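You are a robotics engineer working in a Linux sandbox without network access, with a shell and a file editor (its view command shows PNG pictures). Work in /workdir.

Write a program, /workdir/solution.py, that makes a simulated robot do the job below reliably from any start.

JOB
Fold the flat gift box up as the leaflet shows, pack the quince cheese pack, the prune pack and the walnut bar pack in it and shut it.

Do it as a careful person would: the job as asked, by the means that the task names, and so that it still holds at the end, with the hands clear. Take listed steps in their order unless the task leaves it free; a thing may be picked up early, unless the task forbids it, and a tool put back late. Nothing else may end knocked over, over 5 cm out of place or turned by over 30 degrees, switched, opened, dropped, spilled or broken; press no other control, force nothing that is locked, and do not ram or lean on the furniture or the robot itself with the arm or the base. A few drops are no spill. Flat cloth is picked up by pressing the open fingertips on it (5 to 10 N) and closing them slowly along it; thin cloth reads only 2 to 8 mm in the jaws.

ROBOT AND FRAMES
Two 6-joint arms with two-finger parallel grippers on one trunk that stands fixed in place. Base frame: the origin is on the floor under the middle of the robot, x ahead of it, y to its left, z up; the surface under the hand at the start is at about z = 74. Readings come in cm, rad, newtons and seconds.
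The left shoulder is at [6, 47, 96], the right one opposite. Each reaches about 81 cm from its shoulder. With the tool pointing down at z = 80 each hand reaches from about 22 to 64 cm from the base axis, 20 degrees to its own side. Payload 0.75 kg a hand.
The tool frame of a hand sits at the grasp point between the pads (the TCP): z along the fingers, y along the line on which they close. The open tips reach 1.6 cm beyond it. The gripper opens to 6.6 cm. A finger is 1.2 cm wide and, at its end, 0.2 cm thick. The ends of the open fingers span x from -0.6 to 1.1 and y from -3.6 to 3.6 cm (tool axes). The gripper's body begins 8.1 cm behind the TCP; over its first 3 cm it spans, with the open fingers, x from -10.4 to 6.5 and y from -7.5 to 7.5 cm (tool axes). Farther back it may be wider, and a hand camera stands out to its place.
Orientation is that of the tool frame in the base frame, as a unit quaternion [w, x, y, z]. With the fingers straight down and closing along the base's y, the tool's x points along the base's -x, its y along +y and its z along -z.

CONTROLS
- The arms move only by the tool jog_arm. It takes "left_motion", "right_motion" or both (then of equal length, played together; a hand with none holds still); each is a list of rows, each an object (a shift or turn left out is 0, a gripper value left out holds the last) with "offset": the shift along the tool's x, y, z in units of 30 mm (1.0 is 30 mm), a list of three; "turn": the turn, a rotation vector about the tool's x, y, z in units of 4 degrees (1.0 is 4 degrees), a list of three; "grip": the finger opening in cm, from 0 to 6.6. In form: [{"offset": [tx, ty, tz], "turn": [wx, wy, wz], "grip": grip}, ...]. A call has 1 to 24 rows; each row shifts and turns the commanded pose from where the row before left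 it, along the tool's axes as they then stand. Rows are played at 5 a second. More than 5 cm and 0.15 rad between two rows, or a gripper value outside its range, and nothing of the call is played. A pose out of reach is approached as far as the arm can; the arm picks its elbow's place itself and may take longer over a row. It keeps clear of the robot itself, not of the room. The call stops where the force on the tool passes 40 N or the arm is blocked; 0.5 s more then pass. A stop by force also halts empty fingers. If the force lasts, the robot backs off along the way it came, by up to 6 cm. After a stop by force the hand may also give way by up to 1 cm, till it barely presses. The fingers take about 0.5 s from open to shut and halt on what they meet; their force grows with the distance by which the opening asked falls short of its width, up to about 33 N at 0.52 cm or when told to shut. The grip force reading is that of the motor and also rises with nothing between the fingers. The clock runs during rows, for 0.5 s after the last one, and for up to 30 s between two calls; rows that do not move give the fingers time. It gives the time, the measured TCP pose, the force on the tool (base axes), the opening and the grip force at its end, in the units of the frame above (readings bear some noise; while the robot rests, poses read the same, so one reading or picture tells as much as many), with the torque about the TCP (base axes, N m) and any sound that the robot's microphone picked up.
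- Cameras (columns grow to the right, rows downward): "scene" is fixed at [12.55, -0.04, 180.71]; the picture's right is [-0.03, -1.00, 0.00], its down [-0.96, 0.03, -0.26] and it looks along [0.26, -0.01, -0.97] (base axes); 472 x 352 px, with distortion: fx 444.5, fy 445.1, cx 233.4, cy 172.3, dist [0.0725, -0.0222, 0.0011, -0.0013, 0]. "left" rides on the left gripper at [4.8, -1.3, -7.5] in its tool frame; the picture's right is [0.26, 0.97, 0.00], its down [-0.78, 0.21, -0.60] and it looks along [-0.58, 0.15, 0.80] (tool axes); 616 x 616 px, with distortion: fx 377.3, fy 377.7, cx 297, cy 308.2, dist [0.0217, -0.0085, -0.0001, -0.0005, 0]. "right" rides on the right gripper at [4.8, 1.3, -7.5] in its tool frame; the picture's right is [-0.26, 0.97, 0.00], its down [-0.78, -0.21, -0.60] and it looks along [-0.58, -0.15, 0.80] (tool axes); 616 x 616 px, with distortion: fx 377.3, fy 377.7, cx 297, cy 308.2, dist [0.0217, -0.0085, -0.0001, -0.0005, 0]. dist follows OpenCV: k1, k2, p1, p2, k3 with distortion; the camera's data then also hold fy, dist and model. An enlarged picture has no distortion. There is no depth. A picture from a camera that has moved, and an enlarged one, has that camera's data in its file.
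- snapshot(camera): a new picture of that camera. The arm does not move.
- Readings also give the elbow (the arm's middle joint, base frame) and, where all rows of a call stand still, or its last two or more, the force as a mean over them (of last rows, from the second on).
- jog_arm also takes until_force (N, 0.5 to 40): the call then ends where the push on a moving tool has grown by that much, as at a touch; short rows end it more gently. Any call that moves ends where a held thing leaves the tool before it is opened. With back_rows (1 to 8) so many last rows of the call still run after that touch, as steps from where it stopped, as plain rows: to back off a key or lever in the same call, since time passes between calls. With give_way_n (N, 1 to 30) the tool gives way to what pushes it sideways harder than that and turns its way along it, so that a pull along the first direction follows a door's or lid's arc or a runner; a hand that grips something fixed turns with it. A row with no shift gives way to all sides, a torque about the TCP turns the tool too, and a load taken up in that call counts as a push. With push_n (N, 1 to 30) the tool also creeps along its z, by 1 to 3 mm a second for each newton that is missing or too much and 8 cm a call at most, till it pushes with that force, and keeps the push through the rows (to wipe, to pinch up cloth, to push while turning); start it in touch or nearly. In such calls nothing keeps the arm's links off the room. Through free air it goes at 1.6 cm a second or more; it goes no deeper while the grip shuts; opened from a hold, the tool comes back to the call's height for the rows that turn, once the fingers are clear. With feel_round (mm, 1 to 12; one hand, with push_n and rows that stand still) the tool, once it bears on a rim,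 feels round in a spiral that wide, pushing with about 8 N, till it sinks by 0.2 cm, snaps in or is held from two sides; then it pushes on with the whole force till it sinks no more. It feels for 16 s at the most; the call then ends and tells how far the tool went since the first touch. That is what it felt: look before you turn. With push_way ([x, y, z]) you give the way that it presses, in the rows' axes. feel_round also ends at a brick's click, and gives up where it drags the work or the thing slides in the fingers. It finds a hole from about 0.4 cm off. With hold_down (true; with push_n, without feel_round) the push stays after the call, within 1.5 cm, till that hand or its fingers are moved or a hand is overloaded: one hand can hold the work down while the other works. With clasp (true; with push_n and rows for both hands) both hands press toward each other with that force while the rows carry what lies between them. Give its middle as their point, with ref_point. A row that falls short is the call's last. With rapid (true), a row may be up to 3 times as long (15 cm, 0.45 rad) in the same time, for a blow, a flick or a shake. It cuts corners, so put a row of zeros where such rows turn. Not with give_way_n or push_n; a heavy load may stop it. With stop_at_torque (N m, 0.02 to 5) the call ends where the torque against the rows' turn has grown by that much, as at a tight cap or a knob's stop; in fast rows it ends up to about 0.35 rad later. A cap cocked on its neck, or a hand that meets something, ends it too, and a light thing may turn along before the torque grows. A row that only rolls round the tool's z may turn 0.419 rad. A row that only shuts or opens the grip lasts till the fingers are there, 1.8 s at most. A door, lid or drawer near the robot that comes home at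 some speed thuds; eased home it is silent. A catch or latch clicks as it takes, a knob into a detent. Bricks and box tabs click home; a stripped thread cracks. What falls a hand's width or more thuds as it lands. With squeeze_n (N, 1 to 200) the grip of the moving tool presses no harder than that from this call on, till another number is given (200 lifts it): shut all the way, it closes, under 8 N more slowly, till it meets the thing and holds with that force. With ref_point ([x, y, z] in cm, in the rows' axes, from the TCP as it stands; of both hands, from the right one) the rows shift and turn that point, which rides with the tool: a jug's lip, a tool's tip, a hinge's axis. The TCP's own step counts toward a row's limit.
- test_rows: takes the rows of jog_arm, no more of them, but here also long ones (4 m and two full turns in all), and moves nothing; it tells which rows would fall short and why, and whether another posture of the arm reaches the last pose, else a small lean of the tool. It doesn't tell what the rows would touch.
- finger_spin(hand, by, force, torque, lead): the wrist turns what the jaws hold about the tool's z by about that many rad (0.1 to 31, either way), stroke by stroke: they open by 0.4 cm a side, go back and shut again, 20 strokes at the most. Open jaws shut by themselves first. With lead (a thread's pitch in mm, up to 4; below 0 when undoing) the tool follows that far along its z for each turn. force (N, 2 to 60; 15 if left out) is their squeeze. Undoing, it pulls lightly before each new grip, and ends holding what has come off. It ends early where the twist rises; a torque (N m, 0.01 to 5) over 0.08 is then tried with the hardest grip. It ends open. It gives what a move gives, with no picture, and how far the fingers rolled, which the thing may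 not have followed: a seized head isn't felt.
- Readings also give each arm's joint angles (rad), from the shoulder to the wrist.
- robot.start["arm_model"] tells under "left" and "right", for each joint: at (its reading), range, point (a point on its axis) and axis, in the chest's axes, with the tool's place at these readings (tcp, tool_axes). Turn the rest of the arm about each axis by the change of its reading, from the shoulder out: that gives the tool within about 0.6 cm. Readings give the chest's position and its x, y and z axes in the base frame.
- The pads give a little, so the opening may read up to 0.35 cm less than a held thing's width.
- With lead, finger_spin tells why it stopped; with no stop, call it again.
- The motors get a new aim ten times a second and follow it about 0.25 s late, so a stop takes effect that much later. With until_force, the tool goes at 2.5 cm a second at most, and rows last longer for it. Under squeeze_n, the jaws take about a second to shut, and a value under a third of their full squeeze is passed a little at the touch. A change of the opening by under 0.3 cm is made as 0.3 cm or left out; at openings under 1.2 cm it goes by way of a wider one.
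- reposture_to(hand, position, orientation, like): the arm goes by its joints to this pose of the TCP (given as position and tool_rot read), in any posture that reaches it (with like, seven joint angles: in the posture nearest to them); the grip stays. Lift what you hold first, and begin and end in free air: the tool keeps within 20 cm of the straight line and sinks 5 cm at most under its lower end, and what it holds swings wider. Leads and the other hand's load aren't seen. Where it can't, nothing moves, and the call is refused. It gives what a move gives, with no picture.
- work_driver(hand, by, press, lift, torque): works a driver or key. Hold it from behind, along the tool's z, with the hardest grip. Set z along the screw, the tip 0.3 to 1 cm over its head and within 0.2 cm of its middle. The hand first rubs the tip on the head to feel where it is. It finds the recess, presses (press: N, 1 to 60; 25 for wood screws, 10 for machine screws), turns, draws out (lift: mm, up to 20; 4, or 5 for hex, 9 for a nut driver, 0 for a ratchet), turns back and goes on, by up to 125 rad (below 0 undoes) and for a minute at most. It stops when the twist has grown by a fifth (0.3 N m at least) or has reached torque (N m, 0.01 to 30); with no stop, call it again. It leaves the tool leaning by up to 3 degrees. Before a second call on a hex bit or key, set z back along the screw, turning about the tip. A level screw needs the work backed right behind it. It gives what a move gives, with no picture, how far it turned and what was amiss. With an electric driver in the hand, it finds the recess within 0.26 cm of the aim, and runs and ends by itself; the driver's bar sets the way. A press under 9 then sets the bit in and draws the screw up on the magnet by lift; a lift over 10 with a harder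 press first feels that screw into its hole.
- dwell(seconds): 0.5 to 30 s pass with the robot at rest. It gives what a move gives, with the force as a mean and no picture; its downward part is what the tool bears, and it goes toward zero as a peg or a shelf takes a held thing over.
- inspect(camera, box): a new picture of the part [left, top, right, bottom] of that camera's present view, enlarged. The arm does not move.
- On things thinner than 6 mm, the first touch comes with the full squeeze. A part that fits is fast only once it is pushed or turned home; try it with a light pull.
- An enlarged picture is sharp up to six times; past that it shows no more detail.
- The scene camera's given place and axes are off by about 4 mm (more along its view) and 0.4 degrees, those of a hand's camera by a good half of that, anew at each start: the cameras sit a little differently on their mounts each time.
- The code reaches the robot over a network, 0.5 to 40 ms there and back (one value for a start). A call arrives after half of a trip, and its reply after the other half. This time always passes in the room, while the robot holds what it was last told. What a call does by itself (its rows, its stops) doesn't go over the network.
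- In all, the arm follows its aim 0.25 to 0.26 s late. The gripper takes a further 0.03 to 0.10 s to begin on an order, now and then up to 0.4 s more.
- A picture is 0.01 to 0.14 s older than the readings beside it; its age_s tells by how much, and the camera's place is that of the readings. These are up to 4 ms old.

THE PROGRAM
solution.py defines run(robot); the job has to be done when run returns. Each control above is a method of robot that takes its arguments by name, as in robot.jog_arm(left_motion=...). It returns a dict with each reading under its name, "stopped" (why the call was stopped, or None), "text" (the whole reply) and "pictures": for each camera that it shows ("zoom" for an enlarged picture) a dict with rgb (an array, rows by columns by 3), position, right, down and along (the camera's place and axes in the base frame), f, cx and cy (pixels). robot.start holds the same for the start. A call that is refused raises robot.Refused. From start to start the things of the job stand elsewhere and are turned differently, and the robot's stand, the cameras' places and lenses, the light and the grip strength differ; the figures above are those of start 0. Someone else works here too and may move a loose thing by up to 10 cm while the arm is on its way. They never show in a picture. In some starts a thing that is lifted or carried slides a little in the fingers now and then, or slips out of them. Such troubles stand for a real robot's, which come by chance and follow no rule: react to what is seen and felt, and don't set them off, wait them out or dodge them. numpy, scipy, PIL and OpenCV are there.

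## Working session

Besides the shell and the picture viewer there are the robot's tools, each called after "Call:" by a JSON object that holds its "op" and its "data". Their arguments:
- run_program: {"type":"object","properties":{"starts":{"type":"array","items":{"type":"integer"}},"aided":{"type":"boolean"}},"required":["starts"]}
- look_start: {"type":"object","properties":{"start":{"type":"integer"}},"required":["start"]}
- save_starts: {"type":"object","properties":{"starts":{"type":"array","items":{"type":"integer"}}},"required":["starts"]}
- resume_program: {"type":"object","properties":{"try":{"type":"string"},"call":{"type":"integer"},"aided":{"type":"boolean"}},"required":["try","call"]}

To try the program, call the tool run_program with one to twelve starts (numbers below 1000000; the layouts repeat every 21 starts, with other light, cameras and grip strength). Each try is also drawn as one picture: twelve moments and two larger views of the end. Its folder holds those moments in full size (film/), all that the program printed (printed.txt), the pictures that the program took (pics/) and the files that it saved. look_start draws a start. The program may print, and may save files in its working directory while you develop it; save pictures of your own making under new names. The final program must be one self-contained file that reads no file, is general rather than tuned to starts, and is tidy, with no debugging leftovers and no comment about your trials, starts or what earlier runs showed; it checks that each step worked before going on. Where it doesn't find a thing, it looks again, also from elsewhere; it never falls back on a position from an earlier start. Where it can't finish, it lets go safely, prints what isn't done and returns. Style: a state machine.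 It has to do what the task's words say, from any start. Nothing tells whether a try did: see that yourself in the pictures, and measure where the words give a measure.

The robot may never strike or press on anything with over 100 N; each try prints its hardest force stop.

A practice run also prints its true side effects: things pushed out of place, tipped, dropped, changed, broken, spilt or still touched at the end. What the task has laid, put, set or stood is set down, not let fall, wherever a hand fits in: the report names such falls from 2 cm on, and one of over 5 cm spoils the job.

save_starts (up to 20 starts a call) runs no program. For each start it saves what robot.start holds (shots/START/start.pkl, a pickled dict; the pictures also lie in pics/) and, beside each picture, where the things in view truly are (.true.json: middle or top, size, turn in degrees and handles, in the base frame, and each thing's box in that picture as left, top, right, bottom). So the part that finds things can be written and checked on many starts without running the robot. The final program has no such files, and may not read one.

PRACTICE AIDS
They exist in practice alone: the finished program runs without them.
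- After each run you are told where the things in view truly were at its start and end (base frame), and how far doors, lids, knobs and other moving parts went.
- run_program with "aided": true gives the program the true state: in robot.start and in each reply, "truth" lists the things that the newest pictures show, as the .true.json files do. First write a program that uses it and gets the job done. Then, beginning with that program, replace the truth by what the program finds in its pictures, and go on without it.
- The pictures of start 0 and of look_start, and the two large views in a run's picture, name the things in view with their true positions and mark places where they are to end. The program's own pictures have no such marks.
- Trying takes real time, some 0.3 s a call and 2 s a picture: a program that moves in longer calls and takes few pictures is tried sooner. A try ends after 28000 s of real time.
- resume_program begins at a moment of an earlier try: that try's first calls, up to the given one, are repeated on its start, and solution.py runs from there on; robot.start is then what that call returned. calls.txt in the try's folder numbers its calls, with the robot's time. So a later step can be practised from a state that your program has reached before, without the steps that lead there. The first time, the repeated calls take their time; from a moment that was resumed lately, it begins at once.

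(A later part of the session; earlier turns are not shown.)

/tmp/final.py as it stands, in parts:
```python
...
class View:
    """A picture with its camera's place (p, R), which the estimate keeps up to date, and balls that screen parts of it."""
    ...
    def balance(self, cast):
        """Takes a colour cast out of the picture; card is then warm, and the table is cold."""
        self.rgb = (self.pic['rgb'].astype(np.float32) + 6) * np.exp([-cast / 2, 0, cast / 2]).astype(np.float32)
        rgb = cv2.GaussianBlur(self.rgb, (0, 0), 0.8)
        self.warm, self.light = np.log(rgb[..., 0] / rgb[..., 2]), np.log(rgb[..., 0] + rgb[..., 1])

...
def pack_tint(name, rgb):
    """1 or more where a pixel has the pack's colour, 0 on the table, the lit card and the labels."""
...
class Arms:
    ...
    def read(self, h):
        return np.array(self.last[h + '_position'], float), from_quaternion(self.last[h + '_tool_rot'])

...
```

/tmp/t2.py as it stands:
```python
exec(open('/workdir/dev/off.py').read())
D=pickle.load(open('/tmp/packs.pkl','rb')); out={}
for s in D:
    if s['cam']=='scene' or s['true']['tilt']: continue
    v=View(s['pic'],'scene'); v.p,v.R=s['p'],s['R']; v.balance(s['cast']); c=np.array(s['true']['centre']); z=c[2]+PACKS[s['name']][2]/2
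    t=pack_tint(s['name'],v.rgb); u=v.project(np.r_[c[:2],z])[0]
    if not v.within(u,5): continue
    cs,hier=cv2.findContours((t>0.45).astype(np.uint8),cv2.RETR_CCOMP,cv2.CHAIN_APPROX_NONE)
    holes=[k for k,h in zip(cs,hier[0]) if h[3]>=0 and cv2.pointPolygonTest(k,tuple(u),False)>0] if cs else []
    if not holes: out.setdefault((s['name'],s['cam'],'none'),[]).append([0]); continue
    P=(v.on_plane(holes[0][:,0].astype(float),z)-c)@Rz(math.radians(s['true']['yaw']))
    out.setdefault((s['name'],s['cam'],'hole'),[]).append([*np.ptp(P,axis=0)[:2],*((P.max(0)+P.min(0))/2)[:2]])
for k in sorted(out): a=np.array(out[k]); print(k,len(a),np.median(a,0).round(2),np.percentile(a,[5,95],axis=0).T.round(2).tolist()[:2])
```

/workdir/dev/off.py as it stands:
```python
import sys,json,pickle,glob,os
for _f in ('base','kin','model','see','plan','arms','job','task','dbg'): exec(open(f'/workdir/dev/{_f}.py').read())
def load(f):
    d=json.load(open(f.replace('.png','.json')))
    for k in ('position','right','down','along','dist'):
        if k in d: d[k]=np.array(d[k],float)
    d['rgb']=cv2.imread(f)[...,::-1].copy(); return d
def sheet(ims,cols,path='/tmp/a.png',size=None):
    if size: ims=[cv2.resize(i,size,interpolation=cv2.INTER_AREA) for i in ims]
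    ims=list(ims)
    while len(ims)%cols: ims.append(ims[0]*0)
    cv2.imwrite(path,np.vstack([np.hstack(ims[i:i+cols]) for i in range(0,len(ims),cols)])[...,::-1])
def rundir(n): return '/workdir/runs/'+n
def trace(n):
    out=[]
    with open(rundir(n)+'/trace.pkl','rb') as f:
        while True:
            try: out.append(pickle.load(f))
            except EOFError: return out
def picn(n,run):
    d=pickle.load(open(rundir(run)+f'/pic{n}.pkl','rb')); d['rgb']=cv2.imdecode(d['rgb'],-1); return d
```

```bash
cd /workdir/dev; cat job.py
```

```text
# ---------------------------------------------------------------- looking

class Eyes(Arms):
    """Takes pictures and keeps the estimate of the box up to date."""

    def __init__(self, robot):
        super().__init__(robot)
        self.packs, self.casts, self.whole = {}, {cam: [] for cam in ('scene', *HANDS)}, None

    def angle(self, name):
        return self.est.x[self.est.index(name)]

    def corners(self):
        return np.vstack(self.est.box().outlines())

    def view(self, cam, region=None):
        if region is None:
            pic = self.call('snapshot', camera=cam)['pictures'][cam]
        else:
            pic = self.call('inspect', camera=cam, box=[int(v) for v in region])['pictures']['zoom']
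        view = View(pic, cam) if cam == 'scene' else View(pic, cam, self.read_joints(cam), self.read(cam))
        arms = [self.balls(h)[:FINGERS] if h == cam else silhouette(h, self.posture(h), self.opening(h)) for h in HANDS]
        view.screens = np.vstack(arms) + [0, 0, 0, 0.2]
        self.est.admit(view)
        if len(self.casts[cam]) < 3:
            self.casts[cam] += colour_casts(view)
        view.balance(np.median(self.casts[cam] or [0.0]))
        view.screens = np.vstack([view.screens] + [pack.balls() for pack in self.packs.values()])
        return view

    def overhead(self, points):
        """An enlarged scene picture of these points."""
        whole = self.est.admit(self.whole)
        u, size = whole.project(points), np.array([whole.w, whole.h])
        half = size * np.clip(np.max((np.ptp(u, axis=0) + 24) / size), 0.17, 1) / 2
        middle = np.clip((u.min(0) + u.max(0)) / 2, half, size - half)
        return self.view('scene', np.r_[middle - half, middle + half])

    def look(self, *views, **seek):
        """Updates the estimate from views or hands, seeking some folds between two angles; gives the share that matches."""
        views, best = [self.view(view) if view in HANDS else view for view in views], None
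        for slack, reaches in ((0.08, (20, 12, 8, 5, 4, 3)), (0.7, (60, 40, 25, 15, 8, 5, 3))):
            est = copy.deepcopy(self.est)
            est.loosen(slack, 2 * slack)
            x = est.fit(views, reaches, skip=[k for name in seek for k in BEYOND[name]])[0] if seek else est.x
            for name, angle in est.scan(views, x, seek).items():
                est.expect(4, **{name: angle})
                x[est.index(name)] = angle
            est.x, est.C, share, good = est.fit(views, (8, 5, 4, 3) if seek else reaches, x)
            if best is None or good > 1.2 * best[1] + 5:
                best = share, good, est
            if share > 0.6:
                break
        share, good, est = best
        if share > 0.25:
            self.est = est
        self.seen('+'.join(w.cam[0] for w in views) + ('*' if slack > .5 else ''), share, good)
        return share

    def confirm(self, h, **seek):
        """Looks from a hand before it touches the box; a plan is void once the box has gone elsewhere."""
        before = self.est.box().p
        share = self.look(h, **seek)
        if share < 0.3:
            share = self.look(self.overhead(self.corners()))
        if share < 0.3 or np.linalg.norm(self.est.box().p - before) > 2.5:
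            raise Setback('the box is not where it was')

    def find(self, turns):
        """Seeks the box on the whole table."""
        self.whole = self.view('scene')
        place, score = find_box(self.whole, self.est.box(), turns)
        log('   find', f1(place, 2), round(float(score), 2))
        if score < 0.25:
            raise Setback('the box is not in sight')
        for i, sd in enumerate((1.5, 1.5, 0.04)):
            self.est.reset(i, place[i], sd)


# ---------------------------------------------------------------- holding and placing the box

class Handler(Eyes):
    """Chooses ways for the hands, holds the box, and slides it to where they have room."""

    def __init__(self, robot):
        super().__init__(robot)
        self.holding, self.done, self.tries = {}, set(), 0

    def place(self, point, z, y, grip, at=(0, 0, TIP), force=(0, 0, 0)):
        """The aim that puts the tool's point `at` on a point of the box's frame, whose heights count from the table."""
        box = self.est.box()
        R = box.R @ tool(z, y)
        return Aim(box.p - UP * CARD / 2 + box.R @ point - R @ at, R, grip, box.R @ force, at)

    def against(self, name, angles, point, z, y, grip, finger=0, depth=0.0, push=0.0, clear=0.0):
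        """The aim at which a finger (0: both) touches a panel's outer face, reaching by a depth past a point of it."""
        Rp, tp = panel_frames({**self.est.box().angles, **angles})[name]
        R, at = tool(z, y), np.array([0, finger * grip / 2, TIP])
        tip = Rp @ [*point, 0] + tp + depth * R[:, 2]
        edges = (tip + (finger_edges(grip, (finger,) if finger else (1, -1)) - at) @ R.T - tp) @ Rp
        over = edges[inside(PANELS[name][3], edges[:, 0], edges[:, 1]), 2]
        tip = tip - Rp[:, 2] * (max(over, default=0) + CARD / 2 + clear)
        return self.place(tip + UP * CARD / 2, z, y, grip, at, Rp[:, 2] * push)

    def pinch(self, name, angles, point, inward, flip, grip):
        """The aim whose fingertips lie on both faces of a panel at this point of the blank, pointing along `inward`."""
        Rp, tp = panel_frames({**self.est.box().angles, **angles})[name]
        return self.place(Rp @ [*point, 0][:3] + tp + UP * CARD / 2, Rp @ [*inward, 0], flip * Rp[:, 2], grip).amid(angles)

    def presses(self, h, spots, leans=(25, 35, 15, 45)):
        """Aims for pressing on spots of the card with both fingertips, the handier ones first."""
        box = self.est.box()
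        shoulder = (MIRROR[h] @ SHOULDER - box.p) @ box.R
        for lean, swing, spot in itertools.product(leans, (0, 30, -30, 60, -60), spots):
            toward = rot(UP, swing) @ unit([*(shoulder[:2] - spot), 0])
            grip = 2.5 if abs(spot[1]) < 9 and self.angle('near_be') > 45 else 5.0
            yield self.place([*spot, CARD + 0.6 * polar(lean)[1]], leaning(toward, lean), np.cross(toward, UP), grip)

    def beside(self, h, spots, box, moves):
        """The presses on these spots, each with its room after each move of the box and with the balls that it fills."""
        for press in self.presses(h, spots):
            room, filled = swept(h, [press, press.moved(UP * 6)], self.room, box, moves)
            yield np.minimum(room, box_gap(shanks(filled), box) + 0.3), filled, press

    def rank(self, h, options, way, spots, enough, folds, moves):
        """For each move of the box: the room of the first option that has enough, that option, and the other hand's press."""
        box, presses = self.est.box().bent(folds), {}
        best, picks = np.full(len(moves[0]), -9.0), [(None, None)] * len(moves[0])
        for option in options:
            room, balls = swept(h, way(*option), self.room, box, moves)
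            room = np.minimum(room, enough)
            if spots is not None and (room > best).any():
                where = tuple(spots(*option))
                presses[where] = presses.get(where) or list(self.beside(OTHER[h], where, box, moves))
                choices = ((np.minimum(own, gap(balls, filled) - 0.3), press) for own, filled, press in presses[where])
            else:
                choices = [(room, None)]
            for left, press in choices:
                both = np.minimum(room, left)
                for i in np.flatnonzero(both > best):
                    best[i], picks[i] = both[i], (option, press)
                if (best >= room).all():
                    break
            if (best >= enough).all():
                break
        return best, picks

    def choose(self, h, options, way, enough=1.0, least=-1.0):
        """The first option whose way has enough room, else the best one; None if even that has too little."""
        (room,), ((option, _),) = self.rank(h, options, way, None, enough, {}, STAY)
        return option if room > least else None

    def handiest(self, h, options, way):
        option = self.choose(h, options, way)
        if option is None:
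            raise Setback('the box is out of reach')
        return option

    def visit(self, h, aims, enough=1.0):
        """Takes a hand to the first of these aims that has room; False if none has."""
        option = self.choose(h, [(a,) for a in aims], lambda a: [a], enough, least=0.5)
        if option is not None:
            self.travel(h, *option)
        return option is not None

    def standing(self, moves, footing):
        """How well the box stands after each move; at the points `footing`, a fingertip must not land on the table's edge."""
        room = self.room.standing(moved_by(moves, self.corners()))
        if footing is not None:
            points = [self.est.box().point('base', *point) for point in footing]
            inland = moved_by(moves, points)[:, :, 0] - self.room.near_edge
            room = np.minimum(room, np.maximum(inland.min(1) - 0.2, -inland.max(1) - 0.9))
        return room

    def best_place(self, wish, h, options, way, spots, footing, folds):
        """The place for the box that leaves the hands most room and is near the wish, and that room."""
        here, places = self.est.x[PLACE].copy(), np.vstack([[*wish, 0], self.room.places()])
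        turns = np.array([Rz(yaw) for yaw in places[:, 2]])
        moves = turns, places * [1, 1, 0] - turns @ [*wish, 0]
        self.est.x[PLACE] = places[0]
        rooms = np.minimum(self.rank(h, options, way, spots, 1.8, folds, moves)[0], self.standing(moves, footing))
        self.est.x[PLACE] = here
        best = 1 + np.argmax((rooms - 0.05 * np.linalg.norm((places - places[0]) * [1, 0.7, 15], axis=1))[1:])
        return places[best], rooms[best]

    def arrange(self, wish, h, options, way, spots=None, footing=None, folds=()):
        """Chooses an option and a press; where the hands have too little room, first slides the box to a better place."""
        place, most = None, None
        for attempt in range(5):
            (room,), (pick,) = self.rank(h, options, way, spots, 1.3, folds, STAY)
            room = min(room, self.standing(STAY, footing)[0], self.est.box().p[1] - self.room.least_y + 2.5)
            log('   choose', h, round(room, 1), pick[0])
            if room >= 0.9:
                return pick
            if place is None:
                place, most = self.best_place(wish, h, options, way, spots, footing, folds)
                log('   place', f1(place, 2), round(most, 1))
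            if room > max(-0.3, min(0.9, most - 0.4) - 0.2 * attempt):
                return pick
            if most < -0.3:
                break
            if 'front' in self.done:
                self.carry_box(place)
            else:
                self.drag_box(place)
        raise Setback('the hands have no room')

    def bear(self, h, press, force):
        """Lowers a hand onto its aim until it presses about this hard, going by how the force's reading grows."""
        self.go({h: [press.moved(UP * 1.2)]}, step=2)
        idle, sent = self.last[h + '_force'][2], (force - 5) / 2
        for _ in range(4):
            self.go({h: [press.moved(0, force=-sent * UP)]})
            lack = force + idle - self.last[h + '_force'][2]
            self.show(f'bear {force} sent {sent:.0f} idle {idle:.0f}', h)
            if lack < 2:
                break
            sent += min(lack / 2 + 1, 5)
        self.holding[h] = self.aim[h]
        if self.miss(h)[2] > 1.1:
            raise Setback('the pressing fingers did not get down')

    def hold(self, h, press, force):
        """Holds the box down."""
        before = self.est.box().p
        self.travel(h, press.moved(UP * 6))
        self.confirm(h)
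        self.bear(h, press.moved(self.est.box().p - before), force)

    def braced(self, h, force, line):
        """The holding aim of the other hand, set against a push of this one along a line of the box."""
        a, line = self.holding[OTHER[h]], self.est.box().R @ line
        return a.moved(0, force=a.force - 0.4 * (force @ line) * line)

    def shut(self, h, a):
        """Shuts the fingers on one layer of card."""
        self.play({h: [a.moved(0, 0.0)] * 3})
        if not 0.03 < self.opening(h) < 0.6:
            raise Setback('the card is not between the fingers')

    def clamp(self, carry, h='right'):
        """Takes the box by its double wall; gives the aims that `carry` makes of the grasp."""
        def grasp(slant, flip):
            return self.pinch('front', {}, (0, -10.8, 0.33), polar(slant)[::-1], flip, 4.5)

        if h in self.holding and self.holding[h].grip == 0:
            return carry(self.holding[h])
        self.let_go(h)
        options = itertools.product((10, 25, 0, -15), (1, -1))
        option = self.handiest(h, options, lambda *o: [grasp(*o)] + carry(grasp(*o))[3::4])
        self.travel(h, grasp(*option).backed(6.5))
        self.confirm(h)
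        self.go({h: [grasp(*option)]}, step=1.5)
        self.settle(h)
        self.play({h: [grasp(*option).moved(0, 0.0, -2 * UP)] * 3})
        self.show('clamp', h)
        self.holding[h] = self.aim[h]
        if not 0.5 < self.opening(h) < 1.3:
            raise Setback('the double wall is not between the fingers')
        return carry(self.aim[h])

    def let_go(self, h):
        if self.holding.pop(h, None) is None:
            return
        a = self.aim[h]
        if a.grip == 0:
            loose = a.moved(0, 4.0)
            self.go({h: [loose, loose, loose.backed(6.5)]}, step=2)
        else:
            self.go({h: [a.moved(0, force=np.maximum(a.force, 0) * UP), a.moved(UP * 6)]}, step=2)

    def withdraw(self):
        """Takes both hands out of the scene camera's view, the working one first."""
        for h in sorted(HANDS, key=lambda h: h in self.holding):
            self.let_go(h)
            if np.linalg.norm(self.aim[h].p - self.home(h).p) > 1:
                self.travel(h, self.home(h))

    def survey(self, **seek):
        """Looks at the whole box from above; where it is not found in its place, seeks it on the whole table."""
        self.withdraw()
        before = copy.deepcopy(self.est)
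        share = self.look(self.overhead(self.corners()), **seek)
        if share < 0.5:
            first, self.est = self.est, before
            self.find(range(-40, 41, 2))
            if self.look(self.overhead(self.corners()), **seek) < share:
                self.est = first

    def tipped(self, a, tilts):
        """The aims of a hand that holds the box and tips it about its front foot."""
        box = self.est.box()
        pivot, turns = box.p + box.R @ FRONT_FOOT, [rot(box.R @ X, tilt) for tilt in tilts]
        return [Aim(pivot + turn @ (a.p - pivot), turn @ a.R, a.grip, a.force).amid({'tilt': tilt})
                for turn, tilt in zip(turns, tilts)]

    def slid(self, a, place, n=21):
        """The aims of a hand that takes the box along to a place."""
< truncated lines 299-812 >
...    return [aim(flip, *now(), clear=5), aim(flip, *now()), aim(flip, 90, 38), aim(flip, 90, 68)]

        (flip,), _ = self.arrange((37, -3), h, FLIPS, way)
        self.travel(h, way(flip)[0])
        self.confirm(h)
        self.settle(h, 0.3)
        self.go({h: [aim(flip, *angles, push=0.5) for angles in np.linspace(now(), (90, 30), 14)]}, turn=7)
        self.show('upright', h)
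        self.go({h: [aim(flip, 90, a, push=1.0) for a in np.linspace(30, 68, 16)]})
        self.settle(h, 0.3)
        self.show('lower', h)
        self.est.loosen(0.5, 1.5)
        self.est.expect(3, back=88, lid=68)

    def tuck(self, flip, lid, flap, force=0.0, deeper=0.0):
        """One fingertip on the flap and the other on the lid, astride the crease between them."""
        folds, (c, s) = {'back': 89, 'lid': lid, 'flap': flap}, polar(55)
        frames, z, y = panel_frames(folds), np.array([0, c, -s]), np.array([0, s, c])
        (Rl, _), (Rf, tf) = frames['lid'], frames['flap']
        reach = (3.0 * y @ -Rl[:, 2] + CARD / 2 * (Rf[:, 2] @ Rl[:, 2] - 1)) / (Rf[:, 1] @ Rl[:, 2])
        point = Rf @ [0, 31.3 + reach, -CARD / 2] + tf + 3.0 * y + UP * CARD / 2 + Y * deeper
        return self.place(point, z, flip * y, 3.0, (0, flip * 1.5, TIP), force * z).amid(folds)

    def lid_press(self, flip, lid, pitch=85, grip=5.0, force=0.0):
        """The rear fingertip on the lid, near its front edge."""
        (Rl, tl), (c, s) = panel_frames({'back': 89, 'lid': lid})['lid'], polar(pitch)
        point = Rl @ [0, 28.9, -CARD / 2] + tl + UP * CARD / 2
        return self.place(point, [0, c, -s], [0, flip * s, flip * c], grip, (0, flip * grip / 2, TIP), -force * UP)

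    def tuck_flap(self, h='right'):
        """Takes the lid over from the other hand, which then backs the box; tucks the flap in and presses the lid home."""
        def backing(clear):
            return self.against('back', {'back': 90}, (0, 13.0), leaning(Y, 30), side * X, 6.6, clear=clear)

        g = OTHER[h]
        side = 1 if self.aim[g].R[:, 1] @ self.est.box().R[:, 0] > 0 else -1
        (flip,) = self.handiest(h, FLIPS, lambda f: [self.tuck(f, 68, 66), self.tuck(f, 84, 95), self.lid_press(f, 91)])
        self.travel(h, self.tuck(flip, self.angle('lid'), self.angle('flap')).backed(6))
        self.look(h)
        start = self.angle('lid'), self.angle('flap')
        self.go({h: [self.tuck(flip, *start).backed(0.3)]}, step=1.5)
        self.settle(h)
        self.show('astride', 'both')
        self.go({g: [self.aim[g].moved(UP * 2), backing(2.0).moved(UP * 5), backing(1.2)]})
        self.settle(g)
        self.go({g: [backing(-0.3)]})
        self.show('behind', 'both')
        steps = np.linspace(0, 1, 10)
        sinking = [(71 + 8 * t, 104 - 2 * t) for t in steps[::2]] + [(79 + 5 * t, 102 - 8 * t) for t in steps[::2]]
        for deeper in (0, 0.5, 1.0):
            self.go({h: [self.tuck(flip, *stage, deeper) for stage in np.linspace((*start, 0), (71, 104, 2), 10)]})
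            self.settle(h)
            self.show('tucked', 'both')
            self.go({h: [self.tuck(flip, lid, flap, 2, deeper) for lid, flap in sinking]})
            self.show('lowered', 'both')
            if self.miss(h)[2] < 1.0:
                break
            start = 73, 94
        self.play({h: [self.lid_press(flip, 84 + 2 * t, 55 + 30 * t, 3.0 + 0.4 * round(5 * t), 2) for t in steps]})
        self.show('pivoted', 'both')
        self.go({h: [self.lid_press(flip, 91, force=6)]}, step=0.5)
        self.show('pressed', 'both')
        self.dwell(10)
        eased = self.lid_press(flip, 90)
        self.go({h: [eased, eased.moved(UP * 6)], g: [backing(1.5), backing(2.0).moved(UP * 6)]})
        self.show('off', 'both')
        self.est.loosen(0.3, 1)
        self.est.expect(2, back=88, lid=91, flap=88, far_wing=92, near_wing=92, far=89, near=89, far_be=89, near_be=89)
        self.survey()

    def flush(self, h='right'):
        """Whether the box keeps within the outline of a shut one, seen from above and from its side."""
        views = [self.overhead(Pack('box', *self.est.x[PLACE], TABLE, SHUT_SIZE).corners(5))]
        if self.visit(h, [self.place([-d, -4, 16], -UP, Y, 6.6) for d in (11, 8, 5)]):
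            views.append(self.view(h))
            self.withdraw()
        self.look(*views)
        strays = [stray_card(self.est.admit(view), self.est.box(), self.room.open_top()) for view in views]
        log('   stray', strays)
        return max(strays) < 10


# ---------------------------------------------------------------- packing

CLEAR_Y, OPEN_TABLE = -23.0, np.array([38.0, -28.0, TABLE])
LOOKOUTS = [(36, -34), (50, -24), (34, -16)]
BERTHS = {'quince': (3.3, 3.5, 90), 'prune': (-3.4, 2.9, 90), 'walnut': (2.8, -4.0, 0)}
GOOD_FIT = 0.7


def least_turn(angle):
    """The smallest turn that does to a pack what this one does."""
    return (angle + math.pi / 2) % math.pi - math.pi / 2


def grasp(pack, style, grip, lift=0.0):
    """The aim astride a pack; by its style the hand may lean along the pack, roll a little about it, and be flipped."""
    (lean, roll, flip), along = style, Rz(pack.yaw) @ X
    R = rot(along, roll) @ tool(leaning(along, lean), flip * np.cross(UP, along))
    middle = pack.p + UP * (pack.size[2] - 0.9 + 0.4 * abs(polar(lean)[1]) + 2.4 * abs(polar(roll)[1]) + lift)
    return Aim(middle - R[:, 2] * 0.8, R, grip)


def open_grasp(pack, style, lift=0.0):
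    return grasp(pack, style, min(6.6, pack.size[1] + (2.0 if pack.p[2] == TABLE else 1.3)), lift)


class Packer(Handler):
    """Finds the packs and moves them."""

    def floor(self, place):
        """The height on which a pack lies at this place."""
        box = self.est.box()
        return TABLE + CARD * (np.abs((np.r_[place, 0] - box.p) @ box.R)[:2] < 8.6).all()

    def sight(self, name, view, near=None, within=17.0):
        """Seeks a pack in a view, and notes it if it fits well; gives the pack and whether it does."""
        def allowed(P):
            close = True if near is None else np.linalg.norm(P[:, :2] - near.p[:2], axis=1) < within
            return (P[:, 0] > self.room.near_edge - 2) & (P[:, 0] < 68) & (np.abs(P[:, 1]) < 60) & close

        pack, share = find_pack(view, name, self.floor, allowed)
        self.seen_pack(name, view, pack, share)
        if share > GOOD_FIT:
            self.packs[name] = pack
        return pack, share > GOOD_FIT

    def locate(self, name, h='right'):
        """Finds a pack in the scene picture, with both hands out of the way, or else from a hand."""
        self.withdraw()
        self.packs.pop(name, None)
        self.whole = self.view('scene')
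        pack, _ = self.sight(name, self.whole)
        if pack is not None and self.sight(name, self.overhead(pack.corners(3)), pack, 8)[1]:
            return
        for spot in ([] if pack is None else [pack.p[:2]]) + [self.est.box().p[:2], *LOOKOUTS]:
            outward = unit((np.r_[spot, 0] - MIRROR[h] @ SHOULDER) * [1, 1, 0])
            aims = [Aim(np.r_[spot, TABLE + 20] - outward * d, tool(leaning(-outward, lean), np.cross(UP, outward)), 6.6)
                    for d, lean in ((6, 0), (12, 15), (20, 30))]
            if self.visit(h, aims) and self.sight(name, self.view(h))[1]:
                return
        raise Setback(f'the {name} pack is not in sight')

    def transfer(self, pack, goal, style, half_turns):
        """The aims that carry a pack to its goal, no higher than other packs and the box demand, and the pack as it ends."""
        box, aims, (lean, roll, flip) = self.est.box(), [], style
        shift, turn = goal.p - pack.p, least_turn(goal.yaw - pack.yaw) + half_turns * math.pi
        for t in np.linspace(0, 1, 2 + int(max(np.linalg.norm(shift) / 2, abs(turn) / 0.13))):
            there = Pack(pack.name, *(pack.p + t * shift)[:2], pack.yaw + t * turn, TABLE, pack.size)
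            from_box = np.linalg.norm(np.maximum(np.abs((there.p - box.p) @ box.R)[:2] - 9.3, 0))
            lift = np.clip(14.5 - from_box, 3.6, 7.6) if self.angle('far') > 45 else 3.6
            aims.append(grasp(there, (lean, roll * (1 - t), flip), 0.0, lift))
        return aims, Pack(pack.name, *goal.p[:2], pack.yaw + turn, goal.p[2], pack.size)

    def handling(self, pack, goal, h):
        """The style of grasp, and the half turns, with which a pack can be carried to a goal; None if there is none."""
        def way(style, half_turns):
            aims, end = self.transfer(pack, goal, style, half_turns)
            ends = [aims[-1], grasp(end, (style[0], 0, style[2]), 6.0)]
            return [grasp(pack, style, 6.6, 9), grasp(pack, style, 6.6)] + aims[::3] + ends

        styles = itertools.product(range(-36, 37, 12), range(-16, 17, 8), (1, -1))
        styles = sorted(styles, key=lambda style: abs(style[0]) + 2.6 * abs(style[1]))
        return self.choose(h, itertools.product(styles, (0, 1, -1)), way, enough=1.2, least=-0.3)

    def approach(self, name, style, wary, h):
        """Brings the open hand down over a pack; False if the pack is seen to lie elsewhere by now."""
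        known = self.packs[name]
        hover = open_grasp(known, style, 9)
        self.travel(h, hover.moved(hover.R[:, 0] * 2))
        pack, sure = self.sight(name, self.view(h), known)
        if not sure:
            self.locate(name)
        if not sure or np.linalg.norm(pack.p - known.p) > 2.5:
            return False
        pack.yaw = known.yaw + least_turn(pack.yaw - known.yaw)
        self.go({h: [open_grasp(pack, style, 3)]})
        self.settle(h, 0.25)
        close, _ = self.sight(name, self.view(h), pack)
        self.packs[name] = pack
        if wary and (close is None or np.linalg.norm(close.p - pack.p) > 1.0):
            self.go({h: [open_grasp(pack, style, 9)]})
            self.locate(name)
            return False
        return True

    def pick(self, name, style, h):
        pack = self.packs[name]
        self.go({h: [open_grasp(pack, style)]}, step=1.5)
        self.play({h: [grasp(pack, style, 0.0)] * 6}, squeeze_n=15)
        self.show('grasp', h)
        if abs(self.opening(h) - pack.size[1] + 0.1) > 0.45 + abs(style[1]) / 50:
            raise Setback(f'the {name} pack is not between the fingers')
        self.carrying = True
        return self.packs.pop(name)

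    def set_down(self, goal, style, h):
        self.settle(h, 0.25)
        self.go({h: [grasp(goal, style, 0.0, 0.5), grasp(goal, style, 0.0).moved(0, force=-2 * UP)]}, step=1)
        self.show('down', h)
        self.carrying = False
        loose = grasp(goal, style, goal.size[1] + 0.9)
        self.play({h: [loose] * 3}, squeeze_n=200)
        self.go({h: [loose.moved(UP * 5), grasp(goal, style, 6.6, 9)]})

    def rake(self, name):
        """Slides a pack that no grasp reaches toward the open table, under pressing fingertips."""
        pack, box = self.packs[name], self.est.box()
        others = [other for other in self.packs.values() if other is not pack]

        def free(shift):
            there = Pack(name, *(pack.p + shift)[:2], pack.yaw, TABLE, pack.size)
            return (self.room.on_table(there.p[None] - 2 * X)
                    and box_gap(there.balls(), box) > min(0.3, box_gap(pack.balls(), box) - 0.2)
                    and not any(other.covers(there.corners(), 0.3).any() for other in others))

        def way(shift, lean, heading, flip):
            toward = np.array([*polar(heading), 0])
            R = tool(leaning(toward, lean), flip * np.cross(toward, UP))
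            press = Aim(pack.p + UP * (pack.size[2] + 0.6 * polar(lean)[1]) - R[:, 2] * TIP, R, 2.0)
            return [press.moved(UP * 6), press, press.moved(shift)]

        shifts = [d * np.array([*polar(a), 0]) for a in range(0, 360, 30) for d in (5, 9)]
        shifts = sorted((s for s in shifts if free(s) and free(s / 2)), key=lambda s: np.linalg.norm(pack.p + s - OPEN_TABLE))
        for shift, h in itertools.product(shifts[:6], ('right', 'left')):
            option = self.choose(h, itertools.product([shift], (15, 30, 45), range(0, 360, 30), (1, -1)), way, least=0.3)
            if option is not None:
                log('   rake', h, option)
                above, press, _ = way(*option)
                self.travel(h, above)
                self.bear(h, press, 5)
                self.wipe({h: [self.aim[h].moved(shift * t, force=self.aim[h].force) for t in np.linspace(0, 1, 13)]}, 5)
                return
        raise Setback(f'the {name} pack is out of reach')

    def move_pack(self, name, goal_of, h='right'):
        """Carries a pack to the goal that a function gives, and looks where it has come to lie."""
        for attempt in range(6):
            option = self.handling(self.packs[name], goal_of(), h)
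            log('   pack', name, option)
            if option is None:
                self.rake(name)
                self.locate(name)
            elif self.approach(name, option[0], attempt < 3, h):
                break
        else:
            raise Setback(f'the {name} pack is out of reach')
        aims, goal = self.transfer(self.pick(name, option[0], h), goal_of(), *option)
        style = option[0][0], 0, option[0][2]
        self.go({h: aims}, turn=8)
        if goal.p[2] > TABLE:
            self.packs[name] = Pack(name, *goal.p[:2], goal.yaw, TABLE + 7.6)
            self.look(h)
            del self.packs[name]
            aims, goal = self.transfer(goal, goal_of(), style, 0)
        self.go({h: [aims[-1], grasp(goal, style, 0.0, 3)]})
        self.set_down(goal, style, h)
        if not self.sight(name, self.view(h), goal)[1]:
            self.locate(name)

    def berth(self, name):
        """A pack's place in the box."""
        (x, y, turn), box = BERTHS[name], self.est.box()
        return Pack(name, *box.point('base', x, y)[:2], box.yaw + math.radians(turn), TABLE + CARD)

    def parking(self, name):
        """The nearest free place for a pack that is clear of where the box is folded."""
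        pack = self.packs[name]
        others = [other for other in self.packs.values() if other is not pack]
        places = itertools.product(range(29, 55), range(-46, -26), (pack.yaw, 0.0, math.pi / 2))
        spots = [Pack(name, *place, TABLE, pack.size) for place in places]
        spots.sort(key=lambda spot: np.linalg.norm(spot.p - pack.p) + 2 * (spot.yaw != pack.yaw))
        for margin, spot in itertools.product((1.5, 0.3), spots):
            if (spot.corners()[:, 1].max() < CLEAR_Y - 1.5 and self.room.on_table(spot.corners(1))
                    and self.room.leaflet_gap(spot.balls()) > 6 and not any(spot.crowds(other, margin) for other in others)):
                return spot
        raise Setback('there is no free place on the table')

    def packed(self, name):
        """Whether a pack lies flat inside the box's walls."""
        pack, box = self.packs[name], self.est.box()
        return pack.size[2] < 3 and (np.abs((pack.corners() - box.p) @ box.R)[:, :2] < [8.1, 8.6]).all()
```

```bash
cd /workdir/dev; cat task.py; cat dbg.py; cat mk mkfinal
```

```text
# ---------------------------------------------------------------- the state machine

SIDES, WINGS = ('far', 'near'), ('far_wing', 'near_wing')
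EARS = ('far_fe', 'far_be', 'near_fe', 'near_be')
RESTS = [(30, 40, 102), (24, 45, 104), (28, 20, 110), (20, 22, 104), (18, 45, 110)]


class Task(Folder, Packer):
    """The states: each does a step, checks it and names the next state; a step that fails raises Setback."""

    def orient(self):
        """Rests each arm where it hides least of the table, and finds the blank, the leaflet and the table's edge."""
        view = View(self.robot.start['pictures']['scene'], 'scene')
        work = np.array([[x, y, TABLE + 2] for x in range(23, 54, 2) for y in range(-44, 38, 2)])

        def hidden(h, rest):
            view.screens = silhouette(h, ik(h, np.array(rest, float), DOWN), 6.6)
            return round(view.screened(work).mean(), 2)

        for h in HANDS:
            self.rests[h] = min([(x, y * SIDE[h], z) for x, y, z in RESTS], key=functools.partial(hidden, h))
            self.reposture(h)
        self.find(range(-90, 91, 2))
        self.room.foot, score = find_leaflet(self.whole)
        self.room.top, edge = find_table(self.whole)
        self.room.near_edge = max(edge, PLATE_EDGE)
        log('   room', self.rests, f1(self.room.foot, 0), round(float(score), 2), edge)
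        if score < 0.4:
            raise Setback('the leaflet is not in sight')
        self.look(self.overhead(self.corners()))
        return 'calibrate'

    def calibrate(self):
        """Looks at the blank from several postures of each arm, which tells how their readings err."""
        shift = (self.est.box().p - [34, 5, 0]) * [1, 1, 0]
        for h, s in SIDE.items():
            for p, z, yaw in (([33, 4 + 8 * s, 93], [0, -0.2 * s, -1], -70), ([34, 4 + 6 * s, 88], [0.3, -0.7 * s, -1], 20),
                              ([36, 4 + 3 * s, 90], [-0.2, -0.5 * s, -1], -170)):
                aims = [Aim(p + t * shift, tool(z, rot(UP, s * yaw) @ Y), 6.6) for t in (1, 0.75, 0.5, 0.25, 0)]
                if self.visit(h, aims, enough=2.0):
                    self.look(h)
            self.travel(h, self.home(h))
        self.survey()
        return 'clear'

    def clear(self):
        """Moves aside the packs that lie where the box is to be folded."""
        for name in PACKS:
            self.locate(name)
        for name in sorted(PACKS, key=lambda name: self.packs[name].p[1]):
            if self.packs[name].corners()[:, 1].max() > CLEAR_Y:
                spot = self.parking(name)
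                self.move_pack(name, lambda: spot)
        self.withdraw()
        return 'sides'

    def next_fold(self, names):
        """Of the folds not yet done, the one for which the box stands best."""
        handy = 'near' if self.est.box().p[0] > 37 else 'far'
        undone = [name for name in names if name not in self.done]
        return min(undone, key=lambda name: not name.startswith(handy), default=None)

    def accept(self, name, least):
        """Counts a fold as done if it was seen to keep at least this angle."""
        if self.angle(name) < least:
            raise Setback(f'the fold "{name}" has sprung back')
        self.done.add(name)

    def sides(self):
        name = self.next_fold(SIDES)
        if name is None:
            return 'ears'
        self.fold_side(name)
        self.accept(name, 76)
        return 'sides'

    def ears(self):
        name = self.next_fold(EARS)
        if name is None:
            return 'front_up'
        self.fold_ear(name)
        self.accept(name, 65)
        return 'ears'

    def front_up(self):
        if self.angle('front') < 25:
            self.raise_front()
        if self.angle('front') < 25:
            raise Setback('the front wall has sprung back')
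        return 'front_top'

    def front_top(self):
        self.crease_top()
        return 'front_roll'

    def front_roll(self):
        if not self.clicks:
            self.roll_front()
        if not self.clicks:
            self.survey(front=(21, 90))
        if self.clicks or self.angle('front') > 84:
            self.est.expect(2, front=90, far=89, near=89, far_fe=90, near_fe=90, top=79, inner=101)
            self.seat_tabs()
            self.survey()
        if not self.clicks or self.angle('front') < 85:
            self.clicks = 0
            self.est.expect(4, top=52, inner=60)
            raise Setback('the tabs have not clicked')
        self.done.add('front')
        self.room.least_y = -6.0
        return 'back_up'

    def back_up(self):
        if self.tries % 2:
            for name in ('far_be', 'near_be'):
                self.fold_ear(name)
        self.raise_back()
        self.accept('back', 24)
        return 'wings_in'

    def wings_in(self):
        for name in WINGS:
            if self.angle(name) < 40:
                self.fold_wing(name)
                if self.angle(name) < 40:
                    raise Setback('a wing has sprung back')
                return 'wings_in'
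        return 'flap_in'

    def flap_in(self):
        if self.angle('flap') < 50:
            self.fold_flap()
        self.accept('flap', 50)
        return 'wings_upright'

    def wings_upright(self):
        name = self.next_fold(WINGS)
        if name is None:
            return 'lid_up'
        self.crease_wing(name)
        self.accept(name, 82)
        return 'wings_upright'

    def lid_up(self):
        self.stand_lid()
        self.accept('back', 28)
        self.seat_tabs()
        return 'pack'

    def pack(self):
        name = next((name for name in PACKS if name not in self.done), None)
        if name is None:
            return 'shut_lid'
        self.locate(name)
        self.move_pack(name, lambda: self.berth(name))
        if not self.packed(name):
            raise Setback(f'the {name} pack does not lie flat in the box')
        self.done.add(name)
        return 'pack'

    def shut_lid(self):
        self.survey()
        self.lower_lid()
        self.tuck_flap()
        if not self.flush():
            raise Setback('the lid does not lie flush')
        return 'finished'

    def unsure(self, state):
        """The folds that a failed step may have left at any angle, with the angles between which to seek them."""
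        name = self.next_fold({'sides': SIDES, 'ears': EARS, 'wings_in': WINGS, 'wings_upright': WINGS}.get(state, ()))
        if state == 'ears' and name:
            return {PANELS[name][0]: (66, 102), name: (-42, 102)}
        if state == 'wings_in':
            return {name: (0, 90) for name in WINGS}
        if name:
            return {name: (0, 105)}
        return {'front_up': {'front': (0, 90)},
                'front_top': {'front': (0, 90), 'top': (0, 60)},
                'front_roll': {'front': (21, 90)},
                'back_up': {'back': (0, 60), 'lid': (-6, 30)},
                'flap_in': {'back': (0, 60), 'flap': (0, 90)},
                'lid_up': {'back': (0, 70), 'lid': (-6, 45)},
                'shut_lid': {'back': (30, 90), 'lid': (6, 92)}}.get(state, {})

    def free(self, h):
        """Takes a hand off whatever it touches; a pack that it carries is set down first."""
        a = Aim(*self.pose(h), self.opening(h))
        if self.carrying and h == 'right' and a.grip > 1.5:
            self.carrying = False
            a = a.moved(UP * (self.floor(a.p[:2]) + TIP + 0.4 - a.p[2]))
            self.go({h: [a]}, step=1)
        if h in self.holding:
            self.go({h: [self.holding[h]]})
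            self.let_go(h)
        elif a.p[2] < TABLE + 6 or box_gap(self.balls(h), self.est.box()) < 4:
            a = a.moved(0, min(6.6, a.grip + 1.5 * (a.grip > 0.05)))
            back = a.backed(5)
            self.go({h: [a, a, back.moved(UP * max(0, 2 + a.p[2] - back.p[2]))]}, squeeze_n=200)

    def let_everything_go(self):
        for h in sorted(HANDS, key=lambda h: h in self.holding):
            for _ in range(2):
                try:
                    self.free(h)
                    break
                except Setback:
                    self.holding.pop(h, None)
        self.carrying, self.est.tilt = False, 0.0

    def recover(self, state):
        """Clears the hands after a setback and looks how the box has been left."""
        self.let_everything_go()
        if state != 'orient':
            self.withdraw()
            for h in HANDS:
                self.reposture(h)
            self.est.loosen(0.7, 2)
            self.survey(**self.unsure(state))

    def work(self, state='orient'):
        setbacks, troubled = 0, False
        while state != 'finished':
            try:
                if troubled:
                    self.recover(state)
                self.mark(state)
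                state, troubled, self.tries = getattr(self, state)(), False, 0
            except (Setback, ArithmeticError, ValueError) as setback:
                if not isinstance(setback, Setback): log(__import__('traceback').format_exc()[-900:])
                log('SETBACK', state, self.n, setback)
                setbacks, troubled, self.tries = setbacks + 1, True, self.tries + 1
                if self.tries > 6 or setbacks > 24:
                    self.let_everything_go()
                    print(f'Not done: the step "{state}" and all after it, since {setback}.')
                    return
        print('The box is folded, packed and shut.')
def f1(v, n=1): return np.round(np.asarray(v, float), n).tolist()
def log(*a):
    with open('log.txt', 'a') as f: print(*a, file=f)
SHORT = {'left side': 'near', 'right side': 'far', 'left front ear': 'near_fe', 'right front ear': 'far_fe', 'left back ear': 'near_be', 'right back ear': 'far_be', 'front wall': 'front', 'wall top': 'top', 'inner wall': 'inner', 'back wall': 'back', 'lid': 'lid', 'left lid wing': 'near_wing', 'right lid wing': 'far_wing', 'lid flap': 'flap'}
import pickle, base64, time
T0 = time.time()
class Dbg(Task):
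    def __init__(self, robot):
        self.truth = {}; self.n = 0; self.lines = []
        if 'RESUME' in globals():
            self.robot = robot
            d = pickle.loads(base64.b64decode(RESUME[1]))
            class R: start = d['last']; Refused = robot.Refused
            Task.__init__(self, R); self.robot = robot
            self.est.__dict__.update(d.pop('est')); self.room.__dict__.update(d.pop('room'))
            for h, a in d.pop('aim').items(): self.aim[h].__dict__.update(a)
            w = d.pop('whole'); self.whole = View(dict(w, rgb=np.zeros(w['shape'], np.uint8)), 'scene'); self.holding = {h: Aim(**{k: v for k, v in a.items() if k != 'folds'}) for h, a in d.pop('holding').items()}
            for n, k in d.pop('packs', {}).items(): self.packs[n] = Pack(n, 0, 0, 0, 0); self.packs[n].__dict__.update(k)
            self.__dict__.update(d); self.resumed = RESUME[0]
        else:
            Task.__init__(self, robot); self.resumed = None
        self.note(robot.start, 'start', {})
    def note(self, r, control, args):
        with open('trace.pkl', 'ab') as f: pickle.dump((self.n, dict(self.sent), {k: v for k, v in r.items() if k != 'pictures'}, {h: (a.p, a.R, a.force) for h, a in self.aim.items()}, control, self.est.x.copy()), f)
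        for x in r.get('truth') or []: self.truth[x['name'].replace('flat gift box ', '')] = dict(x, seen=self.n)
        odd = [l for l in r['text'].split('\n') if l and l.split(':')[0] not in r and 'times; it has' not in l]
        if odd: log('  ODD', self.n, odd)
        if r.get('stopped'): log('  STOP', self.n, r['stopped'][:150])
        for key in r:
            if 'sound' in key or 'heard' in key: log('  SOUND', self.n, r[key])
        if control in ('snapshot', 'inspect'):
            cam = args['camera']; pic = r['pictures'][cam if control == 'snapshot' else 'zoom']
            with open(f'pic{self.n}.pkl', 'wb') as f: pickle.dump(dict(pic, rgb=cv2.imencode('.png', pic['rgb'])[1], cam=cam + ('' if control == 'snapshot' else '_zoom'), est=dict(self.est.__dict__)), f)
    def call(self, control, **args):
        r = Task.call(self, control, **args); self.n += 1; self.note(r, control, args); return r
    def save(self, name, quiet=False):
        d = {k: v for k, v in self.__dict__.items() if k not in ('robot', 'last', 'est', 'aim', 'room', 'resumed', 'whole', 'holding', 'packs')}
        d['packs'] = {n: k.__dict__ for n, k in self.packs.items()}
        d['whole'] = dict(self.whole.pic, rgb=None, shape=self.whole.pic['rgb'].shape); d['holding'] = {h: a.__dict__ for h, a in self.holding.items()}
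        d.update(est=self.est.__dict__, room=self.room.__dict__, aim={h: a.__dict__ for h, a in self.aim.items()}, last={k: v for k, v in self.last.items() if k != 'pictures'})
        with open(f'ck_{name}.pkl', 'wb') as f: pickle.dump(d, f)
        if not quiet: log('CK', name, self.n, 't=%d' % self.last['clock'])
    def mark(self, state):
        log(f'== {state} n={self.n} t={self.last["clock"]:.0f} real={time.time()-T0:.0f}')
        if self.whole is not None and not self.tries: self.save(f'{state}{self.n}', True)
    def true_angles(self): return {SHORT[k]: v['now'] for k, v in self.truth.items() if 'now' in v}
    def fine(self, names=('front', 'top', 'inner')):
        T = self.true_angles(); return '/'.join(str(T.get(n)) for n in names)
    def angs(self, every=False):
        now = {SHORT[k] + ('' if v['seen'] == self.n else '?'): round(v['now']) for k, v in sorted(self.truth.items()) if 'now' in v}
        old = getattr(self, 'shown', {}); self.shown = {k.strip('?'): v for k, v in now.items()}
        return ' '.join(f'{k}={v}' for k, v in now.items() if (every and v) or old.get(k.strip('?'), 0) != v)
    def boxs(self):
        v = self.truth.get('flat gift box')
        if v is None: return ''
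        s = f"box={v['centre'][0]},{v['centre'][1]},{v['yaw']:.0f}" + (f" tilt {v['tilt']}" if v['tilt'] else '') + ('' if v['seen'] == self.n else '?')
        old = getattr(self, 'shownbox', ''); self.shownbox = s
        return '' if s == old else s
    def show(self, tag='', hs=''):
        s = f'[{self.n}] {tag}'; B = self.est.box()
        for h in ([hs] if hs in HANDS else HANDS if hs else []):
            p, R = self.pose(h); a = self.aim[h]
            s += f' {h[0]}:{f1((p+R@a.at-B.p+[0,0,.15])@B.R,1)} e={f1(self.miss(h)@B.R,1)} F={[round(v) for v in self.last[h+"_force"]]} g={self.opening(h)}'
        log(s.replace(', ', ','), self.angs(), self.boxs())
    def seen(self, tag, share, good):
        E = self.est; T = self.true_angles(); v = self.truth.get('flat gift box')
        bad = {n: f'{a:.0f}/{T[n]:.0f}' for n, a in E.box().angles.items() if n in T and abs(a - T[n]) > 3}
        d = f1(np.r_[E.x[:2] - v['centre'][:2], math.degrees(E.x[2]) - v['yaw']]) if v else f1(np.r_[E.x[:2], math.degrees(E.x[2])])
        log(f'[{self.n}] look {tag} {share:.2f} {good:.0f} d={d}'.replace(', ', ','), ('WRONG ' + str(bad).replace("'", '')) if bad else '', self.angs() if T else {n: round(a) for n, a in E.box().angles.items() if abs(a) > 2}, self.boxs())
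        if CHEAT:
            for n in bad: E.expect(2, **{n: T[n]})
    def seen_pack(self, name, view, pack, share):
        t = [v for k, v in self.truth.items() if k.startswith(name)]
        if pack is None: return log(f'[{self.n}] pack {name} {view.cam[0]} NONE')
        d = np.r_[pack.p[:2], math.degrees(pack.yaw)]
        if t: d -= [*t[0]['centre'][:2], t[0]['yaw']]; d[2] = (d[2] + 90) % 180 - 90
        B = self.est.box(); v = self.truth.get('flat gift box'); more = ''
        if t and v and pack.p[2] > TABLE: more = f"true in box {f1((np.array(t[0]['centre']) - v['centre']) @ Rz(math.radians(v['yaw'])))} {(t[0]['yaw'] - v['yaw']) % 180:.0f} tilt {t[0]['tilt']}"
        log(f'[{self.n}] pack {name} {view.cam[0]} {share:.2f} d={f1(d)} {"SIDE" if pack.size[2] > 3 else ""} {more}'.replace(', ', ','))
CHEAT = False
#!/usr/bin/env python3
import sys,glob,base64,pickle,py_compile,os
os.chdir('/workdir/dev'); a=sys.argv[1:]
src='\n\n'.join(open(f).read() for f in ['base.py','kin.py','model.py','see.py','plan.py','arms.py','job.py','task.py','dbg.py']+[x for x in a if x.endswith('.py')])
rest=[x for x in a if not x.endswith('.py')]
if rest:
    f=sorted(glob.glob(f'/workdir/runs/{rest[0].zfill(3)}*/ck_{rest[1]}.pkl'))[-1]; raw=open(f,'rb').read()
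    src+=f'\nRESUME=({rest[1]!r},{base64.b64encode(raw)!r})\n'; print('resume',f.split('/')[-2],'call',pickle.loads(raw)['n'])
src+='''
_run=run
def run(robot):
    import traceback
    try: _run(robot)
    except Exception: log(traceback.format_exc()[-700:])
'''
open('../solution.py','w').write(src); py_compile.compile('../solution.py',doraise=True)
#!/usr/bin/env python3
import os,re,sys,py_compile
os.chdir('/workdir/dev')
HEAD='''"""Folds a flat gift box up, packs three packs in it and shuts it, with two soft arms.

A model of the box (its place and its fourteen folds) is fitted to the card's edges in the pictures, together with the errors
of the arms' readings. The hands' aims are worked out in that model. A state machine takes the leaflet's steps in their order,
checks each, and after a setback lets go, looks again and repeats the step. Lengths are in centimetres, forces in newtons,
the folds' and the hands' angles in degrees, and joint angles and yaws in radians.
"""
'''
parts=[open(f+'.py').read().strip('\n') for f in 'base kin model see plan arms job task'.split()]
src=HEAD+'\n\n\n'.join(parts)+'\n\n\ndef run(robot):\n    Task(robot).work()\n'
drop=re.compile(r'^\s*(self\.show\(|self\.seen\(|self\.seen_pack\(|self\.mark\(|log\(|if not isinstance\(setback, Setback\): log)')
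src=''.join(l for l in src.splitlines(True) if not drop.match(l))
out=sys.argv[1] if len(sys.argv)>1 else '../solution.py'
open(out,'w').write(src); py_compile.compile(out,cfile='/tmp/x.pyc',doraise=True)
print(len(src.splitlines()),'lines, longest',max(map(len,src.splitlines())))
```

```bash
cd /workdir/dev; python3 - <<'E'
s=open('off.py').read()
s=s.replace("""            try: out.append(pickle.load(f))
            except EOFError: return out
""","""            try: t=pickle.load(f)
            except EOFError: return out
            if out and 'left_position' not in t[2]: t[2].update({k:v for k,v in out[-1][2].items() if k not in t[2]})
            out.append(t)
""")
open('off.py','w').write(s)
E
time python3 /tmp/ds.py && time python3 /tmp/t2.py
```

```text
482
('prune', 'right', 'hole') 69 [ 6.91  3.03  0.2  -0.01] [[6.81, 7.0], [2.97, 3.11]]
('prune', 'scene_zoom', 'hole') 36 [ 6.94  3.06  0.12 -0.05] [[6.89, 6.98], [3.02, 3.13]]
('prune', 'scene_zoom', 'none') 2 [0.] [[0.0, 0.0]]
('quince', 'right', 'hole') 88 [5.73 2.86 0.17 0.03] [[5.64, 5.87], [2.79, 2.99]]
('quince', 'right', 'none') 1 [0.] [[0.0, 0.0]]
('quince', 'scene_zoom', 'hole') 36 [5.73 2.87 0.17 0.04] [[5.69, 5.8], [2.84, 2.95]]
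('quince', 'scene_zoom', 'none') 4 [0.] [[0.0, 0.0]]
('walnut', 'right', 'hole') 84 [6.47 2.52 0.08 0.08] [[6.37, 6.57], [2.46, 2.59]]
('walnut', 'right', 'none') 2 [0.] [[0.0, 0.0]]
('walnut', 'scene_zoom', 'hole') 39 [ 6.49  2.55 -0.    0.22] [[6.45, 6.58], [2.5, 2.58]]
real	0m32.929s
user	0m28.321s
sys	0m2.877s

real	0m7.528s
user	0m6.805s
sys	0m1.028s
```

```bash
cd /workdir/dev; ls ../runs/058_start45/pics | tail -60 | tr '\n' ' '; cat > /tmp/t3.py <<'E'
exec(open('/workdir/dev/off.py').read())
ims=[]
for f,c in (('548_right',0),('551_zoom',-.09),('553_right',0),('555_right',0)):
    p=load(f'/workdir/runs/058_start45/pics/{f}.png'); v=View(p,'scene'); v.balance(c)
    t=pack_tint('quince',v.rgb)
    ims+= [p['rgb'], cv2.cvtColor((np.clip(t/2,0,1)*255).astype(np.uint8),cv2.COLOR_GRAY2RGB)]
sheet(ims,4,size=(400,400))
E
python3 /tmp/t3.py
```

```text
599_zoom.json 599_zoom.png 601_right.json 601_right.png 603_right.json 603_right.png 605_right.json 605_right.png 607_right.json 607_right.png 609_right.json 609_right.png 613_zoom.json 613_zoom.png 614_scene.json 614_scene.png 615_zoom.json 615_zoom.png 617_right.json 617_right.png 619_right.json 619_right.png 621_right.json 621_right.png 623_right.json 623_right.png 625_right.json 625_right.png 629_zoom.json 629_zoom.png 630_scene.json 630_scene.png 631_zoom.json 631_zoom.png 633_right.json 633_right.png 635_right.json 635_right.png 637_right.json 637_right.png 639_right.json 639_right.png 641_right.json 641_right.png 645_zoom.json 645_zoom.png 646_scene.json 646_scene.png 647_zoom.json 647_zoom.png 649_right.json 649_right.png 651_right.json 651_right.png 653_right.json 653_right.png 655_right.json 655_right.png 657_right.json 657_right.png 
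```

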